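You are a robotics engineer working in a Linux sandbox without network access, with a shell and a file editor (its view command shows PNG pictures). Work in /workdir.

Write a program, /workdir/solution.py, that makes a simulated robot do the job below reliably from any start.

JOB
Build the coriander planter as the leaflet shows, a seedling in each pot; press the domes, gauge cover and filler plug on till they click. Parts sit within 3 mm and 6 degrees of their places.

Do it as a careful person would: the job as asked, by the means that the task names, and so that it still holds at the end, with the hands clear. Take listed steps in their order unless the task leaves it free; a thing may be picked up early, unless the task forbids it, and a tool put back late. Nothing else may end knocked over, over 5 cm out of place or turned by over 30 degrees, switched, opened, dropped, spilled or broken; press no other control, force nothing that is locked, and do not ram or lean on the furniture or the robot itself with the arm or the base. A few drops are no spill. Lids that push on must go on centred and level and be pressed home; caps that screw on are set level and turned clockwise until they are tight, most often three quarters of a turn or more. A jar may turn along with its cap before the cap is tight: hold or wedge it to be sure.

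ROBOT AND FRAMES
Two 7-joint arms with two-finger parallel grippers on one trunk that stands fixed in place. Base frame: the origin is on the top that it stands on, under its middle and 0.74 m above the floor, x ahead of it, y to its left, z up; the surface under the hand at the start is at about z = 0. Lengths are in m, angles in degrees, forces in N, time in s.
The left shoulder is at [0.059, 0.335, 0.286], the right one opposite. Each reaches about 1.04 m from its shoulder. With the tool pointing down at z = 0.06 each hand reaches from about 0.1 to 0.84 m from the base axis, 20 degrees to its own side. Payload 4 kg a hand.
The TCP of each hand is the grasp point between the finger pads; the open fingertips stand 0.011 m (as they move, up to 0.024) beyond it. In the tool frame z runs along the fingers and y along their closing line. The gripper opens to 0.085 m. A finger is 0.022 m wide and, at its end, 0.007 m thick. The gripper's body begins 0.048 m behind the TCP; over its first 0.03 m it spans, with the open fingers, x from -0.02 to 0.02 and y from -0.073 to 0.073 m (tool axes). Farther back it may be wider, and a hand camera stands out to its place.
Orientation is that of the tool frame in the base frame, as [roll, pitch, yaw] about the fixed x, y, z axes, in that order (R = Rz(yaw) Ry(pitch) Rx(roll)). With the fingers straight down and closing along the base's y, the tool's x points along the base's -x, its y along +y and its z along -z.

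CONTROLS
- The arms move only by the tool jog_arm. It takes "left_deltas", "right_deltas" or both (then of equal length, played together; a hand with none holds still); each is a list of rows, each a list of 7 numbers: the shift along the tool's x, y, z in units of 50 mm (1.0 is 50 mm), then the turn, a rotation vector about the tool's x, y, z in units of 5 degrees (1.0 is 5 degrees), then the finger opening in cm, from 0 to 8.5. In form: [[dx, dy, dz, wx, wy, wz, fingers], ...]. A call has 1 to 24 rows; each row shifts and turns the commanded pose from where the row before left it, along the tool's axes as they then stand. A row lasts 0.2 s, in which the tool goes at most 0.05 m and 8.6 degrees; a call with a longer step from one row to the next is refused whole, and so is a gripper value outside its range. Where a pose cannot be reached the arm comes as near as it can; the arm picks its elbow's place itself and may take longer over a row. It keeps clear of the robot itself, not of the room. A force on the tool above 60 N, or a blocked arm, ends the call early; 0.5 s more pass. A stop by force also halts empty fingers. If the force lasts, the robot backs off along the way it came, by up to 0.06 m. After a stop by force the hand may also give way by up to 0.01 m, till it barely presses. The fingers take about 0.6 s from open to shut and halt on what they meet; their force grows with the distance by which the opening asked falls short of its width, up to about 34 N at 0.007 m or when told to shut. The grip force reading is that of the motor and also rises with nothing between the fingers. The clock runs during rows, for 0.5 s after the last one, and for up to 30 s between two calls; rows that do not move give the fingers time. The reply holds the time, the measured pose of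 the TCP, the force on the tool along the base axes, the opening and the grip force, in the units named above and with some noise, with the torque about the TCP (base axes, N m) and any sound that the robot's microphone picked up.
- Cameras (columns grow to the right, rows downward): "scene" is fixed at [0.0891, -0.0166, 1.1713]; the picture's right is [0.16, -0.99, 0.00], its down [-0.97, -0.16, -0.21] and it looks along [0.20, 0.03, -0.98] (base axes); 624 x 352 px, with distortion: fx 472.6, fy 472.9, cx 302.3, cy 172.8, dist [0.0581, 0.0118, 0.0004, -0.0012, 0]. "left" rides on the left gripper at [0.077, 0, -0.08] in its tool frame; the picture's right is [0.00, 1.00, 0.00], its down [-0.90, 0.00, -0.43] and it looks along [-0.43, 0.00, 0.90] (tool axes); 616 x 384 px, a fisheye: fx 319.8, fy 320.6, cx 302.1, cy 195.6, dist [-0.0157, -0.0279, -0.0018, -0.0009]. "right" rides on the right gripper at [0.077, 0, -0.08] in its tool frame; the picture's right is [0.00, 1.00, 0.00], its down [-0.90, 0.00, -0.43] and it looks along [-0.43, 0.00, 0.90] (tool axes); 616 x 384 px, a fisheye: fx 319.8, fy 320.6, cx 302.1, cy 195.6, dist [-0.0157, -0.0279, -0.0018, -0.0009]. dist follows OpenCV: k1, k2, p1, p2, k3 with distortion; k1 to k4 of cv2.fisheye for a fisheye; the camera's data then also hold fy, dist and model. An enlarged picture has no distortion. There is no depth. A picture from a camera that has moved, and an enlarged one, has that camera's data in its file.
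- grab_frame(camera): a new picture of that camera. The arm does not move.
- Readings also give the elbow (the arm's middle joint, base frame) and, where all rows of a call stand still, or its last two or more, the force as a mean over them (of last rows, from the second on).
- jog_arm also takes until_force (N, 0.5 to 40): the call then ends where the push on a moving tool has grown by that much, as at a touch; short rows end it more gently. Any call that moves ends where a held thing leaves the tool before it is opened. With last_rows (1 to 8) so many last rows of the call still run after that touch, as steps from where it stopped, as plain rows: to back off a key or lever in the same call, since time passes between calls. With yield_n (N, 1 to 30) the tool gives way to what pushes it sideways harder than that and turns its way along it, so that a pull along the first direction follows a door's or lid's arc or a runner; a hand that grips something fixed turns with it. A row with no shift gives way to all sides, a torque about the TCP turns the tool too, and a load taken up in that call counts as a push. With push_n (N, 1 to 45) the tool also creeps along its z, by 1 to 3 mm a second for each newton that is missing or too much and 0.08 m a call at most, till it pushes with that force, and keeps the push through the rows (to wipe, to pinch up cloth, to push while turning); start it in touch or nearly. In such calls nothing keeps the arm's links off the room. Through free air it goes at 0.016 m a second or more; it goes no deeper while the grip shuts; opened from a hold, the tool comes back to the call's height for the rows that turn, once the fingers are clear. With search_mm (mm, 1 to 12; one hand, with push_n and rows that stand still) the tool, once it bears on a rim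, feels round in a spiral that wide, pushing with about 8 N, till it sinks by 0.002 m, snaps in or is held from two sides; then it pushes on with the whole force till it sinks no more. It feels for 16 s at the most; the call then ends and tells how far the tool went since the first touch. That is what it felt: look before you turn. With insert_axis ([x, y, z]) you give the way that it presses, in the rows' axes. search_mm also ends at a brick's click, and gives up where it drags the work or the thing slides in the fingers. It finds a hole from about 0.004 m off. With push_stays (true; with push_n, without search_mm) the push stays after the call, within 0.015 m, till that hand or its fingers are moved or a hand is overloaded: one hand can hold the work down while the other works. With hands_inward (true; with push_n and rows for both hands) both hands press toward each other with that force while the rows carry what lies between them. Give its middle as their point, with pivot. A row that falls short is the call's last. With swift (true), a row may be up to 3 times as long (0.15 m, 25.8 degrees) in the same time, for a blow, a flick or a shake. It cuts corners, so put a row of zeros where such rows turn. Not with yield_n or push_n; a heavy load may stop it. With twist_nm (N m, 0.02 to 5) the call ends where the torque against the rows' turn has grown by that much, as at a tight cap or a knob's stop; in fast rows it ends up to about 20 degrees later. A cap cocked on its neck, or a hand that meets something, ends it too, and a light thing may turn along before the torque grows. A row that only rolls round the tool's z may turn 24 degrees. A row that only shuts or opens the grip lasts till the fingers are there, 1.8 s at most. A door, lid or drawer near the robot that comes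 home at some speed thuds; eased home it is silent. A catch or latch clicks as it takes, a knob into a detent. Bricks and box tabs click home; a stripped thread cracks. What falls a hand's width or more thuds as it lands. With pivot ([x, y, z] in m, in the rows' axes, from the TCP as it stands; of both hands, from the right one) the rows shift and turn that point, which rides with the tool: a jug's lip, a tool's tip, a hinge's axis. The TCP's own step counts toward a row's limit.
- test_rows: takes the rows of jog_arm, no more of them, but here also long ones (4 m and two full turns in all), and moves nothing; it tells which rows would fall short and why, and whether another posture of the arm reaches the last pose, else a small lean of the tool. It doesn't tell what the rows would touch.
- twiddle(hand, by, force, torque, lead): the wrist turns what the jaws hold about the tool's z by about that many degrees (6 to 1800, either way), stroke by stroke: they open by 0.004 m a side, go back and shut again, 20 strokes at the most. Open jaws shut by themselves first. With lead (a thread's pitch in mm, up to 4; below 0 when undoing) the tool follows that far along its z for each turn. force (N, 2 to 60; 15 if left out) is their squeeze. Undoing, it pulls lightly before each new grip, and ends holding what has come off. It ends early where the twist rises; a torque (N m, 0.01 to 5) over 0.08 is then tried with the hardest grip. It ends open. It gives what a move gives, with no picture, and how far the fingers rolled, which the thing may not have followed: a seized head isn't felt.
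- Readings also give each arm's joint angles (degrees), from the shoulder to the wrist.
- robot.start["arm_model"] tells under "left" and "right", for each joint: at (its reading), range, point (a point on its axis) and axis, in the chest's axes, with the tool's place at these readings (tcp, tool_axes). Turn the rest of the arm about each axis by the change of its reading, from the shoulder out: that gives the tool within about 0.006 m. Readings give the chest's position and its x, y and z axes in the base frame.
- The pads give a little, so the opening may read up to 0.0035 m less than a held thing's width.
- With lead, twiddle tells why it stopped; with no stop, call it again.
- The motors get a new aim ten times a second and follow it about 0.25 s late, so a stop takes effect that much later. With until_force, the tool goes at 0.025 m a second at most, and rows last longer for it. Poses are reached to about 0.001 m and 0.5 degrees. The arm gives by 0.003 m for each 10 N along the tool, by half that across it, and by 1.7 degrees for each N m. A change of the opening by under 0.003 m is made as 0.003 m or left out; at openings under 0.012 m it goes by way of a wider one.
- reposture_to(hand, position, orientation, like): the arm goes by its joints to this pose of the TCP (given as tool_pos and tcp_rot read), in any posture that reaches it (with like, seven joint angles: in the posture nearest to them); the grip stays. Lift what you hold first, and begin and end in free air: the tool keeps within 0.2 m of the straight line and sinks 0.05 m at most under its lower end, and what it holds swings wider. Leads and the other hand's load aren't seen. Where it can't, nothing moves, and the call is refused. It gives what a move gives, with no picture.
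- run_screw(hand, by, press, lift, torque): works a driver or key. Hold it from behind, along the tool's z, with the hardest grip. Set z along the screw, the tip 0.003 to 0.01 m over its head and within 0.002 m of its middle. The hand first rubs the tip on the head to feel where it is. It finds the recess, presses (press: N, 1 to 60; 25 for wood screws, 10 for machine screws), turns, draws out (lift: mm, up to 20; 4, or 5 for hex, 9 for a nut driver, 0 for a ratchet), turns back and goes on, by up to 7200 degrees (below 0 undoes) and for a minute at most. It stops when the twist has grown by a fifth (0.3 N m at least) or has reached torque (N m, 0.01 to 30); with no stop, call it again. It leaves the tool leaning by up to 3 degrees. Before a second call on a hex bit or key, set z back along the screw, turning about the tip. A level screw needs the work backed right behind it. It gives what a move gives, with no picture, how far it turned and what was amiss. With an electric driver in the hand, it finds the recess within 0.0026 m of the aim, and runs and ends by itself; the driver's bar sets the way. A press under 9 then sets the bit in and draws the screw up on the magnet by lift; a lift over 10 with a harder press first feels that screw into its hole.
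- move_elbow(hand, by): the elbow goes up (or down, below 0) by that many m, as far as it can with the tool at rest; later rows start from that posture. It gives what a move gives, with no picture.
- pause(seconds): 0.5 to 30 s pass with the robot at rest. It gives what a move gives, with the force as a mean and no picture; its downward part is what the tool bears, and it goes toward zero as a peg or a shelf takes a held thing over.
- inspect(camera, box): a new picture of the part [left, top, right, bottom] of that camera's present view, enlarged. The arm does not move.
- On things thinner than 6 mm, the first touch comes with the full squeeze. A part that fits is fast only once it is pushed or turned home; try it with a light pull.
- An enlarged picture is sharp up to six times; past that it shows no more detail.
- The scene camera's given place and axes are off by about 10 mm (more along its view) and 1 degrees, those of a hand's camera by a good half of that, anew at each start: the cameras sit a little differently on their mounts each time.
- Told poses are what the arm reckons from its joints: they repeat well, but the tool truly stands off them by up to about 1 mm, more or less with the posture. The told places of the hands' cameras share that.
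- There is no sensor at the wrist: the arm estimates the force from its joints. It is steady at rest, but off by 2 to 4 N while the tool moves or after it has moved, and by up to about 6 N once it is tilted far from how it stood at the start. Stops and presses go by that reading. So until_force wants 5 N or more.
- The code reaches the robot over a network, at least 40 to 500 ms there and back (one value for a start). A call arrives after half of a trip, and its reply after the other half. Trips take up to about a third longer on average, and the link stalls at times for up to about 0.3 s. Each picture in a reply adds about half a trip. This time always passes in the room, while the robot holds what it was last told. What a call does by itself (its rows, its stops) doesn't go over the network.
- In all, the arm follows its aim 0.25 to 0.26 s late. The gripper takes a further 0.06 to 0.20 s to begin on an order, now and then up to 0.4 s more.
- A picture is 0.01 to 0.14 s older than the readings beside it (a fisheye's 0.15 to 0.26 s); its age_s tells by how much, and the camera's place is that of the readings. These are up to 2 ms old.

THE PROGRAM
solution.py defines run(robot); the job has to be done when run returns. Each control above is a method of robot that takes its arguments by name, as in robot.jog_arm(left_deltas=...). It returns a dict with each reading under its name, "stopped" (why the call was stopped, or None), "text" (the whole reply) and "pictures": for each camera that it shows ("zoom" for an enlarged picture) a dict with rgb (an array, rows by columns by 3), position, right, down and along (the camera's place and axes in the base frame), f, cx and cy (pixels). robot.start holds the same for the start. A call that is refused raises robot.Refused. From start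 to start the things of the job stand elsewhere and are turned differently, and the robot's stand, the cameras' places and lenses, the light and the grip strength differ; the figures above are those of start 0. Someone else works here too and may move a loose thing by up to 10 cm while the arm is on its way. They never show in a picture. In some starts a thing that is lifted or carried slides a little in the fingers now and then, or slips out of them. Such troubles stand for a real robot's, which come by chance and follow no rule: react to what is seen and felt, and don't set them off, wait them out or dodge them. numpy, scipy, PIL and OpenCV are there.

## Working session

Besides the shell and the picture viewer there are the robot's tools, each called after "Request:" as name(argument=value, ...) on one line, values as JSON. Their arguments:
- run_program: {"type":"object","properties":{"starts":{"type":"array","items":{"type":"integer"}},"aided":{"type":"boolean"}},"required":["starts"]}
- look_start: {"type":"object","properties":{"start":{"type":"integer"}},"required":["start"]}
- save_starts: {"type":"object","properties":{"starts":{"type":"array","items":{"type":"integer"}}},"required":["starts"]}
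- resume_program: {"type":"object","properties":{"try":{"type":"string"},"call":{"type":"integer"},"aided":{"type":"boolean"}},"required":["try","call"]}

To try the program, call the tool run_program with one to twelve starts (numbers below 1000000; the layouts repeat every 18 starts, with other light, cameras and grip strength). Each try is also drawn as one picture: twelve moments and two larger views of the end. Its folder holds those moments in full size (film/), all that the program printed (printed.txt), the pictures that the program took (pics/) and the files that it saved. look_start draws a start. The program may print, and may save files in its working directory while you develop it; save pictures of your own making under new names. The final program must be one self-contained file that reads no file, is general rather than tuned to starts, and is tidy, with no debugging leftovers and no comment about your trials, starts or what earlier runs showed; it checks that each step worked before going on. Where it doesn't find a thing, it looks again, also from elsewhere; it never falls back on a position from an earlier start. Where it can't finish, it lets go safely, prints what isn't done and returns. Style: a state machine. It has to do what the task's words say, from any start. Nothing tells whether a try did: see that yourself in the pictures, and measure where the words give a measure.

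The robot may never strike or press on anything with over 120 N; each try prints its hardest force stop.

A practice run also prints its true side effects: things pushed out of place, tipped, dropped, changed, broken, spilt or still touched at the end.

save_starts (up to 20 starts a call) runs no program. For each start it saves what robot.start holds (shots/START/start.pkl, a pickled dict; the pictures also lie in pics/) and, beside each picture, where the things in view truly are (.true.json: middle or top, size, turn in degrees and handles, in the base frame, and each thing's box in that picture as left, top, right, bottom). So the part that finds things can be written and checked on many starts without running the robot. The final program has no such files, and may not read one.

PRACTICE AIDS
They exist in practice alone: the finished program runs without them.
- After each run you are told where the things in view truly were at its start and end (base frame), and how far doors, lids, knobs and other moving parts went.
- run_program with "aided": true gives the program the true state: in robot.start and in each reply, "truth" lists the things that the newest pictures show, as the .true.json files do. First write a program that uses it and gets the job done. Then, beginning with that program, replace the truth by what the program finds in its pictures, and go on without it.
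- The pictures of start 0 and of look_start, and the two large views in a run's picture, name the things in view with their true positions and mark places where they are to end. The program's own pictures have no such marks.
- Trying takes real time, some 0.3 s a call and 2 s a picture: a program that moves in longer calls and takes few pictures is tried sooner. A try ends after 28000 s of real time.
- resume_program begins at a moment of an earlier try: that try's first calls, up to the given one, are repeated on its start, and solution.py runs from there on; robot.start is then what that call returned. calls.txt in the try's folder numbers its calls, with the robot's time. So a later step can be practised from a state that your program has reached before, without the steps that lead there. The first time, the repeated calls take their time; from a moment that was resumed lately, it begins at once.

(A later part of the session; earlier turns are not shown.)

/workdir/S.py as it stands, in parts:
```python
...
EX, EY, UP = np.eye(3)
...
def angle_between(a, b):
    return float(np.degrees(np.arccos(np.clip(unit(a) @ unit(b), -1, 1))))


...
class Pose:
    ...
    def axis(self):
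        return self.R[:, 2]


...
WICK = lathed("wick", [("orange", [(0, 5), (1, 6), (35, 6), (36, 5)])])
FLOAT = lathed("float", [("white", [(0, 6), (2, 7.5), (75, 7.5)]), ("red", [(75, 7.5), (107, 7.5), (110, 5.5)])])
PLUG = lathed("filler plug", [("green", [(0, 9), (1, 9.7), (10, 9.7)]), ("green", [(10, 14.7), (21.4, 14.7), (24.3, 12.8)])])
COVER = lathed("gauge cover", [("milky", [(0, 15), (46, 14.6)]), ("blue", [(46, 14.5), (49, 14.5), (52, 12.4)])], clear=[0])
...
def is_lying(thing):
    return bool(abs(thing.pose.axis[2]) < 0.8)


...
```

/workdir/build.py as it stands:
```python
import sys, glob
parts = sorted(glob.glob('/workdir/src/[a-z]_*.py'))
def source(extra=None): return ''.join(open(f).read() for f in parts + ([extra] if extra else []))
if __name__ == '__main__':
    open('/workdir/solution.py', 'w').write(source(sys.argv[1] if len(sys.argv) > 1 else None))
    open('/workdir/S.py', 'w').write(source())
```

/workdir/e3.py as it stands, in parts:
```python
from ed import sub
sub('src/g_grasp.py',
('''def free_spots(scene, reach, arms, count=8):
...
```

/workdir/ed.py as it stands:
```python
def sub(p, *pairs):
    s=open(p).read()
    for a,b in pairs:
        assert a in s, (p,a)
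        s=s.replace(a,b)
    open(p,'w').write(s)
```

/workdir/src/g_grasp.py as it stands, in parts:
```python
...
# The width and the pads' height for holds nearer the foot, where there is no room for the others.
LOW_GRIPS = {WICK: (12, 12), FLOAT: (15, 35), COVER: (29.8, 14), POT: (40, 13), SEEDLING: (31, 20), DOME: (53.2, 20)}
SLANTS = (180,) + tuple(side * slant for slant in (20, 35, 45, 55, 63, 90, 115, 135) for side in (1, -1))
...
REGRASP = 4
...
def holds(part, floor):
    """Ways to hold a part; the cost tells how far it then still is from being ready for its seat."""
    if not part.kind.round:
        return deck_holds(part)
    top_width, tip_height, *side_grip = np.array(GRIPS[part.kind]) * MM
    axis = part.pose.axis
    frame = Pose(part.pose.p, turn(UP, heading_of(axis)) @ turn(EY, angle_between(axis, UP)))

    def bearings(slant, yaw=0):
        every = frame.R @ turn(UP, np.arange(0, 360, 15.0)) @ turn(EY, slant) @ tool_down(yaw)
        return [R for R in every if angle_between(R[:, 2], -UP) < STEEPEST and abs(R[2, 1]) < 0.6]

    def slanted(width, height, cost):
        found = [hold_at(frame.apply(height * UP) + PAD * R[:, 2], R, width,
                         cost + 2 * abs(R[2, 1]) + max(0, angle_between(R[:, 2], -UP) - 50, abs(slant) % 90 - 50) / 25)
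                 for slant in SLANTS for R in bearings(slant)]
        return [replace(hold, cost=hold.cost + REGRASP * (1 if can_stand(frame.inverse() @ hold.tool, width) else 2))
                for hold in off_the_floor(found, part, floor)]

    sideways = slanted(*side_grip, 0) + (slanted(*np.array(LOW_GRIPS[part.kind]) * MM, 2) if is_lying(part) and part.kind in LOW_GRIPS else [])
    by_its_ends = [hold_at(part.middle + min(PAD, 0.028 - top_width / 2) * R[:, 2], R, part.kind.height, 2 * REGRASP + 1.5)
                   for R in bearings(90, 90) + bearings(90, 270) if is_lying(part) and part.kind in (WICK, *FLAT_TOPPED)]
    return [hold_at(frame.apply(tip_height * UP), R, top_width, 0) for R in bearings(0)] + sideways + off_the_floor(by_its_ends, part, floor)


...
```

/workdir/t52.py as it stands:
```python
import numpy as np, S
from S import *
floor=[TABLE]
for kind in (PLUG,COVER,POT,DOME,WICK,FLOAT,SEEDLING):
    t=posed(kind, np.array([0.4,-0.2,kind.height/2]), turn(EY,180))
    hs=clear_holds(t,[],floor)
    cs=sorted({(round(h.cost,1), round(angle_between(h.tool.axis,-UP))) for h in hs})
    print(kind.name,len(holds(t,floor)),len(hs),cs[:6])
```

```bash
cd /workdir && cat src/f_arm.py
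```

```text
# ---------------------------------------------------------------- moving an arm

OPEN = 0.085
JOINT_MARGIN = 10
TRANSIT_ROOMS = (0.025, 0.009)
GIVE = 0.0003
PAD = 0.011
LINK, ELBOW = 0.055, 0.085
# How a part may have moved in the fingers, by itself or when pushed: across and along them (mm), and round their closing line (degrees).
SLIDES = [(x, z, 0) for x in (0, 2.5, -2.5) for z in (0, 4, 7, 10, 14)] + [(x, 6, pitch) for x in (0, 5, -5) for pitch in (0, 10, -10)]
SHOVES = [(0, -z, pitch) for z in range(0, 26, 4) for pitch in (0, 6, -6, 12, -12)]


def swing(a, b, way=0):
    """Poses on a straight line from a to b that turn about the vertical the short way, or else the long way."""
    D = b.R @ a.R.T
    twist = np.degrees(np.arctan2(D[1, 0] - D[0, 1], D[0, 0] + D[1, 1]))
    twist -= 360 * np.sign(twist) * way
    w = to_rotvec(a.R.T @ turn(UP, -twist) @ b.R)
    n = int(max(1, np.ceil(np.linalg.norm(b.p - a.p) / 0.045), np.ceil(np.hypot(twist, np.degrees(np.linalg.norm(w))) / 7.5)))
    return [Pose(a.p + (b.p - a.p) * t, turn(UP, twist * t) @ a.R @ from_rotvec(w * t)) for t in np.arange(1, n + 1) / n]


def raised(pose, height):
    return pose.shifted(UP * max(0.0, height - pose.p[2]))


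def backed_off(tool, by):
    return tool.shifted(-by * tool.axis)


def stacked(poses):
    return np.array([pose.p for pose in poses]), np.array([pose.R for pose in poses])


@dataclass
class Route:
    """A way through free air: tool poses to jog along, then postures to go through, then poses again."""
    leave: list
    postures: list
    arrive: list


class Arm:
    def __init__(self, robot, hand, scene):
        self.robot, self.hand, self.scene = robot, hand, scene
        self.chain = Chain(robot.start, hand)
        self.side = np.sign(self.chain.shoulder[1])
        self.other = None
        self.load = self.hold = None
        self.opening, self.clicked, self.shunned = OPEN, False, []
        self.read(robot.start)
        self.lens = robot.start["pictures"][hand]
        self.mount = self.pose.inverse() @ camera_pose(self.lens)
        self.correction = np.zeros(6)
        foot = self.chain.shoulder * (1, 1, 0)
        self.column = [rod(foot, foot + 0.22 * UP, 0.047), rod(foot + 0.2 * UP, foot + 0.34 * UP, 0.066)]
        self.guard = [solid.grown(by) for solid, by in zip(self.column, (0.0125, 0.005))]

    def read(self, reply):
        self.reply = reply
        self.q = np.array(reply[self.hand + "_joint angles"])
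        self.pose = Pose(np.array(reply[self.hand + "_tool_pos"]),
                         Rotation.from_euler("xyz", reply[self.hand + "_tcp_rot"], degrees=True).as_matrix())
        self.gap = reply[self.hand + "_finger_gap"]
        self.force = np.array(reply[self.hand + "_contact_force"])
        self.clicked |= any(word in str(reply.get("heard")) for word in ("snap", "click"))

    # What the arm takes up.

    def link_balls(self, q):
        points = self.chain.forward(q)[3]
        t = np.linspace(0, 1, 8)[:, None]
        line = [points[..., i, None, :] * (1 - t) + points[..., j, None, :] * t for i, j in ((1, 3), (3, 5), (5, 6))]
        centres = np.concatenate([line[0][..., 2:, :], line[1], line[2][..., 1:5, :]], -2)
        radii = np.where(np.arange(centres.shape[-2]) == 5, ELBOW, LINK)
        return np.concatenate([centres, np.broadcast_to(radii[:, None], centres.shape[:-1] + (1,))], -1)

    def tool_balls(self, opening=None):
        balls = hand_balls(self.gap if opening is None or self.load else opening)
        return np.vstack([balls, carried(self.load.kind.balls, self.load.pose.p, self.load.pose.R)]) if self.load else balls

    def links(self):
        points = self.chain.forward(self.q)[3]
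        return self.column + [rod(points[i], points[j], LINK).grown(0.002) for i, j in ((1, 3), (3, 5), (5, 6))]

    def body(self):
        return self.links() + [solid.moved(self.pose) for solid in (peg(0, 0, (-150, 25), 75), peg(60, 0, (-180, -70), 50))]

    def obstacles(self):
        return self.scene.solids() + self.other.body() + self.other.guard

    def room(self, q, balls, solids):
        """Least room round the hand and the links, in each of the postures."""
        p, R = self.chain.forward(q)[:2]
        return np.minimum(clearance(solids + self.guard, carried(balls, p, R)), clearance(solids, self.link_balls(q)))

    # Planning.

    def effort(self, p, R):
        """How awkward each of the poses is to take from the present posture; infinite where out of reach."""
        q = self.chain.postures(p, R, np.arange(-60, 61, 20.0))
        margin, travel = self.chain.margin(q), np.abs(q - self.q)
        elbow = self.chain.forward(np.nan_to_num(q))[3][..., 3, :]
        room = clearance(self.scene.walls(), np.insert(elbow, 3, ELBOW, -1)[..., None, :])
        cost = (travel.max(-1) + travel.sum(-1) / 4) / 200 + np.maximum(30 - margin, 0) / 15 + np.maximum(0.55 - elbow[..., 2], 0) * 5
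        cost += np.maximum(20 - np.abs(q[..., 5]), 0) / 20 + (0.05 - room) * 15
        return np.where((margin > JOINT_MARGIN - 3) & (room > 0), cost, np.inf).min(-1)

    def reaches_down(self, points):
        """Whether the hand can work at each of the points with its fingers straight down."""
        points = np.reshape(points, (-1, 3))
        R = np.broadcast_to(tool_down(180), (len(points), 3, 3))
        return np.all([self.chain.margin(self.chain.postures(points + UP * up, R, np.zeros(1))).max(-1) > JOINT_MARGIN + 1
                       for up in (0, 0.03, 0.1)], 0)

    def traces(self, q, poses):
        """The postures along the poses, or None where the arm would come near a limit or drop its elbow."""
        path, good = self.chain.follow(q, poses)
        least = min(JOINT_MARGIN, self.chain.margin(q) - 0.5)
        fine = good and self.chain.margin(path).min() > least and self.chain.margin(path[-1]) > JOINT_MARGIN
        return path if fine else None

    def can_go_on(self, q, stops, solids):
        """Whether the arm can follow straight lines through the stops with its links clear."""
        poses = [pose for a, b in zip(stops, stops[1:]) for pose in between(a, b, 0.03, 6)]
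        path = self.traces(q, poses or stops)
        return path is not None and clearance(solids, self.link_balls(path)).min() > 0.012

    def elbow_droop(self, q):
        """How far the elbow is swivelled from its highest place, in degrees."""
        shoulder, elbow, wrist = self.chain.forward(q)[3][[1, 3, 5]]
        line = unit(wrist - shoulder)
        return angle_between(np.cross(line, elbow - shoulder), np.cross(line, UP))

    def route(self, stops, opening, by_joints, room):
        """A clear way to the first of the stops, from where the others can be reached; None if there is none."""
        solids, balls, goal = self.obstacles(), self.tool_balls(opening), stops[0]
        end = clearance(solids + self.guard, carried(balls, goal.p, goal.R))
        needed = min(room, end - 0.002, self.room(self.q, balls, solids) - 0.002)
        find = self.joint_route if by_joints else self.jog_route
        return find(stops, solids, lambda path: self.room(path, balls, solids).min() > needed)

    def jog_route(self, stops, solids, is_clear):
        goal = stops[0]
        for height, detour in ((0, False), (0.16, False), (0.23, False), (0.32, False), (0.32, True)):
            a, b = raised(self.pose, height), raised(goal, height)
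            for way in (0, 1):
                across = swing(a, b, way)
                if detour:
                    half = across[len(across) // 2]
                    via = Pose(np.array([0.38, np.clip(half.p[1], -0.3, 0.3), height]), half.R)
                    across = swing(a, via) + swing(via, b)
                poses = (swing(self.pose, a) if a.p[2] > self.pose.p[2] else []) + across + (swing(b, goal) if b.p[2] > goal.p[2] else [])
                path = self.traces(self.q, poses)
                if path is not None and self.elbow_droop(path[-1]) < 40 and is_clear(path) and self.can_go_on(path[-1], stops, solids):
                    return Route(poses, [], [])
        return None

    def joint_route(self, stops, solids, is_clear):
        goal = stops[0]
        for lift, height in ((0.25, 0.25), (0.36, 0.36), (0.16, 0.16), (0, 0.25), (0.25, 0)):
            leave, top = swing(self.pose, raised(self.pose, lift)), raised(goal, height)
            out, smooth = self.chain.follow(self.q, leave)
            if not smooth or self.chain.margin(out).min() < min(JOINT_MARGIN / 2, self.chain.margin(self.q) - 0.5):
                continue
            q = self.chain.postures(top.p[None], top.R[None])[0]
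            q, miss = self.chain.settle(q[self.chain.margin(q) > JOINT_MARGIN], top.p, top.R, 6)
            q = q[miss < 0.001]
            cost = np.abs(q - out[-1]).max(-1) / 4 + [self.elbow_droop(one) for one in q] - np.minimum(self.chain.margin(q), 30)
            for end in q[np.argsort(cost)[:6]]:
                arrive = swing(top, goal)
                down = self.traces(end, arrive)
                line = np.linspace(out[-1], end, int(np.abs(end - out[-1]).max() / 5) + 2)
                if down is not None and is_clear(np.vstack([out, line, down])) and self.can_go_on(down[-1], stops, solids):
                    return Route(leave, self.legs(line), arrive)
        return None

    def legs(self, line):
        """The fewest postures that cut a line of postures into legs on which the tool keeps near a straight line."""
        p = self.chain.forward(line)[0]
        for count in range(1, 6):
            cuts = np.linspace(0, len(line) - 1, count + 1).astype(int)
            if all(p[i:j + 1, 2].min() > min(p[i, 2], p[j, 2]) - 0.02
                   and np.linalg.norm(p[i:j + 1] - np.linspace(p[i], p[j], j + 1 - i), axis=1).max() < 0.15 for i, j in zip(cuts, cuts[1:])):
                break
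        return list(line[cuts[1:]])

    def misgivings(self, tool):
        """A cost for going again where the arm has already failed."""
        return sum(2 for other in self.shunned if np.abs(tool.p - other.p).max() < 0.03 and apart(tool, other)[1] < 28)

    def costs(self, options, opening, solids):
        """What each of the (cost, stops, tag) options costs in all; infinite where it is out of reach or among the solids."""
        stops = list(zip(*[stops for _, stops, _ in options]))
        costs = np.array([cost + self.misgivings(stops[0]) for cost, stops, _ in options], float)
        costs[clearance(solids + self.guard, carried(self.tool_balls(opening), *stacked(stops[0]))) < 0.003] = np.inf
        for poses in stops:
            costs[clearance(solids, carried(np.array([[0, 0, -self.chain.hand, LINK]]), *stacked(poses))) < 0.011] = np.inf
        return costs + np.max([self.effort(*stacked(poses)) for poses in stops], 0)

    def first_reachable(self, options, opening=None, tries=10):
        """The cheapest option to which there is a route, as (route, stops, tag); or None."""
        if not options:
            return None
        costs = self.costs(options, opening, self.obstacles())
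        order = [i for i in np.argsort(costs) if np.isfinite(costs[i])]
        order = order[:tries // 2] + order[tries // 2::max(1, len(order) // tries)][:tries]
        ways = [(costs[i] + 1.5 * by_joints + 6 * (room < TRANSIT_ROOMS[0]), i, by_joints, room)
                for i in order for by_joints in (False, True) for room in TRANSIT_ROOMS]
        for _, i, by_joints, room in sorted(ways):
            route = self.route(options[i][1], opening, by_joints, room)
            if route:
                return (route, *options[i][1:])
        return None

    # Moving.

    def rows(self, poses):
        rows, at = [], self.pose
        for pose in poses:
            step = at.inverse() @ pose
            rows.append([*map(float, step.p / 0.05), *map(float, np.degrees(to_rotvec(step.R)) / 5), round(self.opening * 100, 3)])
            at = pose
        return rows

    def play(self, rows, **options):
        """Plays the rows; True if they ran to their end."""
        for i in range(0, len(rows), 24):
            self.read(self.robot.jog_arm(**{self.hand + "_deltas": rows[i:i + 24]}, **options))
            self.check_load()
            if self.reply["stopped"]:
                return False
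        return True

    def check_load(self):
        if self.load and self.gap < 0.6 * self.hold.width:
            self.load = None
            raise Setback(f"the {self.hand} hand lost its part")

    def jog(self, poses, **options):
        return self.play(self.rows(poses), **options)

    def still(self, count, **options):
        return self.play([[0, 0, 0, 0, 0, 0, round(self.opening * 100, 3)]] * count, **options)

    def follow(self, poses):
        """Jogs along the poses, and makes up for a small miss at their end."""
        if not poses:
            return
        if self.jog(poses + poses[-1:]) and not self.is_at(poses[-1]) and np.linalg.norm(self.force) < 8:
            self.jog(between(self.pose, poses[-1], 0.01, 4))
        if self.reply["stopped"] or not self.is_at(poses[-1]):
            raise Setback(f"the {self.hand} arm stopped on its way ({self.reply['stopped'] or 'it fell short'})")

    def is_at(self, pose):
        distance, angle = apart(pose, self.pose)
        return distance < 0.005 and angle < 2.3

    def line(self, goal, step=0.03):
        self.follow(between(self.pose, goal, step, 7))

    def feel(self, goal, step, force):
        """Moves to the goal, unless it meets something first; True if it did not."""
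        return self.jog(between(self.pose, goal, step, 3), until_force=force)

    def push(self, force, count, **options):
        """Pushes along the fingers for so many rows and eases off again."""
        self.still(count, push_n=force, **options)
        for _ in range(3):
            if -self.force @ self.pose.axis > 5:
                self.jog([self.pose.shifted(GIVE * (self.force @ self.pose.axis + 2) * self.pose.axis)])

    def fingers(self, opening):
        self.opening = opening
        self.still(2)

    def would_reach(self, goal):
        """Whether the robot itself finds the straight line to the goal in reach."""
        rows = self.rows(between(self.pose, goal, 0.02, 7))
        return "fall short" not in self.robot.test_rows(**{self.hand + "_deltas": rows})["text"]

    def travel(self, route, opening=None):
        if opening is not None and not self.load:
            self.opening = opening
        self.follow(route.leave)
        for q in route.postures:
            self.take_posture(q)
        self.follow(route.arrive)

    def take_posture(self, q, halvings=3):
        """Goes by the joints to a posture; in shorter legs where the robot will not do it in one."""
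        pose = self.chain.pose(q)
        angles = Rotation.from_matrix(pose.R).as_euler("xyz", degrees=True)
        try:
            self.read(self.robot.reposture_to(hand=self.hand, position=pose.p.tolist(), orientation=angles.tolist(), like=q.tolist()))
        except self.robot.Refused:
            if not halvings:
                raise Setback(f"the {self.hand} arm refused a change of posture")
            for part_way in ((self.q + q) / 2, q):
                self.take_posture(part_way, halvings - 1)
        self.check_load()
        if np.abs(self.q - q).max() > 15:
            raise Setback(f"the {self.hand} arm took another posture than planned")

    def go_to_any(self, options, opening=None):
        """Travels to the best of the options, if need be by way of freer air, and returns its stops and tag."""
        best = self.first_reachable(options, opening)
        if best is None:
            out = self.first_reachable(self.ways_out(), opening)
            if out:
                self.travel(out[0], opening)
            best = self.first_reachable(options, opening, 30)
        if best is None:
            raise Setback(f"the {self.hand} arm finds no clear way")
        route, stops, tag = best
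        self.shunned.append(stops[0])
        self.travel(route, opening)
        self.shunned.pop()
        return stops, tag

    def ways_out(self):
        """Options that bring the hand some way toward the air over the table's middle."""
        middle, upright = np.array([0.35, 0.15 * self.side, 0.35]), righting(self.pose.axis, -UP) @ self.pose.R
        spots = [self.pose.p + 0.09 * heading(towards) + up * UP for towards in range(0, 360, 45) for up in (0.02, 0.09)]
        return [(10 * np.linalg.norm(p - middle) + cost, [Pose(p, R)], None) for p in spots for cost, R in enumerate((upright, self.pose.R))]

    def parking(self):
        out = turn(UP, 25 if self.side > 0 else -10)
        spot = self.chain.shoulder * (1, 1, 0) + out @ (0.5, 0, 0.74)
        return [(0, [Pose(spot, out @ turn(EY, -60) @ tool_down(yaw))], None) for yaw in range(60, 301, 30)]

    def park(self):
        """Lifts the hand out of the other arm's way."""
        if not any(self.is_at(stops[0]) for _, stops, _ in self.parking()):
            self.go_to_any(self.parking())

    # Holding a part.

    def take(self, part, hold):
        """Notes the part as held: a round one with its y along the fingers' closing line, a wick with either end as its top."""
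        if part.kind is WICK and part.pose.axis @ hold.tool.axis > 0:
            part = upended(part)
        pose = hold.tool.inverse() @ part.pose
        self.hold, self.load = hold, Thing(part.kind, Pose(pose.p, frame_about(pose.axis)) if part.kind.round else pose)

    def held(self):
        return Thing(self.load.kind, self.pose @ self.load.pose)

    def tool_for(self, goal):
        """The tool pose, nearest to the present one, that puts the held part at the goal."""
        held = self.held().pose
        return Pose(goal.p, righting(held.axis, goal.axis) @ held.R if self.load.kind.round else goal.R) @ self.load.pose.inverse()

    def measure_load(self, view, solids=(), slips=SLIDES):
        """Finds where the part sits in the fingers."""
        kind = self.load.kind
        pads = self.pose @ Pose(UP * (fingertip(self.gap) - PAD), np.eye(3))
        guess, fits = Guess(self.held(), pads, (3, 0.7, 2, 0.7, 4, 0.7)), []
        for x, z, pitch in slips:
            slipped = Thing(GRIPPED.get(kind, kind), guess.moved([x * MM, 0, z * MM, 0, np.radians(pitch), 0]))
            fits += refine([replace(guess, thing=slipped)], [view], (2.5, 1.5, 1, 0.8), solids)
            share, amount = support(fits[-1], [view], solids)
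            fits[-1].belief = share * min(1.0, amount / 0.3)
            if fits[0].belief > SURE:
                break
        fit = max(fits, key=lambda fit: fit.belief - min(0.14, np.dot(apart(fit.pose, guess.thing.pose), (25, 0.015))))
        if fit.belief > 0.3:
            self.load = Thing(kind, self.pose.inverse() @ fit.pose, fit.belief)

    def let_go(self, retreat):
        self.load = None
        self.fingers(min(OPEN, max(self.gap, self.hold.width - 0.002) + 0.011))
        self.line(backed_off(self.pose, retreat), 0.015)

    # Looking.

    def camera(self):
        return (self.pose @ self.mount).nudged(self.correction)

    def look_at(self, target, distance, leans=(0, 15, 30), without=(), unlike=()):
        """Takes a picture from where the target lies open, leaning as little as it can, and from another side than the given views."""
        options, solids = [], self.scene.standing(without) + self.other.body() + self.column
        around = target + 0.04 * heading(np.arange(0, 360, 45)) + 0.02 * UP
        for lean, towards in [(lean, towards) for lean in leans for towards in range(0, 360, 60 if lean else 360)]:
            back = turn(UP, towards) @ turn(EY, lean) @ UP
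            R, eye = frame_about(-back), target + distance * back
            cost = lean / 25 + 3 * hidden(solids, around, eye).mean()
            cost += sum(max(0, 28 - angle_between(back, view.camera.p - target)) / 5 for view in unlike)
            tools = [Pose(eye, R @ turn(UP, roll)) @ self.mount.inverse() for roll in range(0, 360, 20)]
            options += [(cost + max(0, angle_between(tool.axis, -UP) - 30) / 30, [tool], None) for tool in tools]
        self.go_to_any(options, OPEN)
        view = self.snap()
        view.blockers += self.held().solids() if self.load else []
        return view

    def snap(self, points=None):
        """An enlarged picture round the points, or of the whole middle of the view."""
        height, width = self.lens["rgb"].shape[:2]
        centre, half = np.array([width, height]) / 2, height / 2
        if points is not None:
            q = self.camera().local(points)
            off = np.arctan2(np.hypot(q[:, 0], q[:, 1]), q[:, 2])[:, None]
            uv = unit(q[:, :2]) * off * self.lens["f"] + (self.lens["cx"], self.lens["cy"])
            half = np.clip(np.ptp(uv, axis=0).max() / 2 + 12, 52, half)
            centre = np.clip((uv.min(0) + uv.max(0)) / 2, half, (width - half, height - half))
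        reply = self.robot.inspect(camera=self.hand, box=[int(v) for v in (*(centre - half), *(centre + half))])
        blockers = [solid.moved(self.pose).grown(0.002) for solid in finger_solids(self.gap)]
        return View(reply["pictures"]["zoom"], self, blockers + [solid.grown(0.008) for solid in self.links()[:3] + self.other.body()])
```

```bash
cd /workdir && export OMP_NUM_THREADS=1 && cat > tmp/e.py <<'E'
from ed import sub
sub('src/g_grasp.py',
("LOW_GRIPS = {WICK: (12, 12), FLOAT: (15, 35), COVER","LOW_GRIPS = {WICK: (12, 12), FLOAT: (15, 35), PLUG: (29.4, 15), COVER"),
("""                         cost + 2 * abs(R[2, 1]) + max(0, angle_between(R[:, 2], -UP) - 50, abs(slant) % 90 - 50) / 25)
""","""                         cost + REGRASP * (slant == 180) + 2 * abs(R[2, 1])
                         + max(0, angle_between(R[:, 2], -UP) - 50, abs(slant) % 90 - 50) / 25)
"""),
("if is_lying(part) and part.kind in LOW_GRIPS else [])","if axis[2] < 0.8 else [])"),
)
E
PYTHONPATH=. python3 tmp/e.py && python3 build.py x_debug.py && timeout 300 python3 t52.py && (timeout 560 python3 plan_test.py 021_start62 | tail -5)
```

```text
filler plug 72 72 [(np.float64(10.0), 45), (np.float64(14.0), 0)]
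gauge cover 144 144 [(np.float64(8.0), 45), (np.float64(10.0), 45), (np.float64(12.0), 0), (np.float64(14.0), 0)]
pot 144 144 [(np.float64(8.0), 45), (np.float64(10.0), 45), (np.float64(12.0), 0), (np.float64(14.0), 0)]
dome 144 144 [(np.float64(8.0), 45), (np.float64(10.0), 45), (np.float64(12.0), 0), (np.float64(14.0), 0)]
wick 144 144 [(np.float64(8.0), 45), (np.float64(10.0), 45), (np.float64(12.0), 0), (np.float64(14.0), 0)]
float 144 144 [(np.float64(8.0), 45), (np.float64(10.0), 45), (np.float64(12.0), 0), (np.float64(14.0), 0)]
seedling 144 144 [(np.float64(8.0), 45), (np.float64(10.0), 45), (np.float64(12.0), 0), (np.float64(14.0), 0)]
reach: the left arm finds no way to the wick
The planter is built.
layout 021_start62: robot 1217s calls 494 rep 10 cpu 128s setbacks 1 | wiR0.1 wiR1.1 wiR~4.2 wiR0.0 doR~7.2 wiR~4.2 wiL0.0 deR0.0 flR~4.0 flR0.0 fiR~10.2 fiR~4.3 fiL0.0 gaR~5.0 gaR0.0 poL0.0 poL0.0 poR0.0 poR~10.2 poR~4.0 poR0.0 seR0.0 seL0.0 seR0.0 seL~4.0 seL0.0 doR0.0 doR~5.2 doR0.0 doR~5.5 doR0.0 doR~8.8 doR~4.2 doR0.0
```

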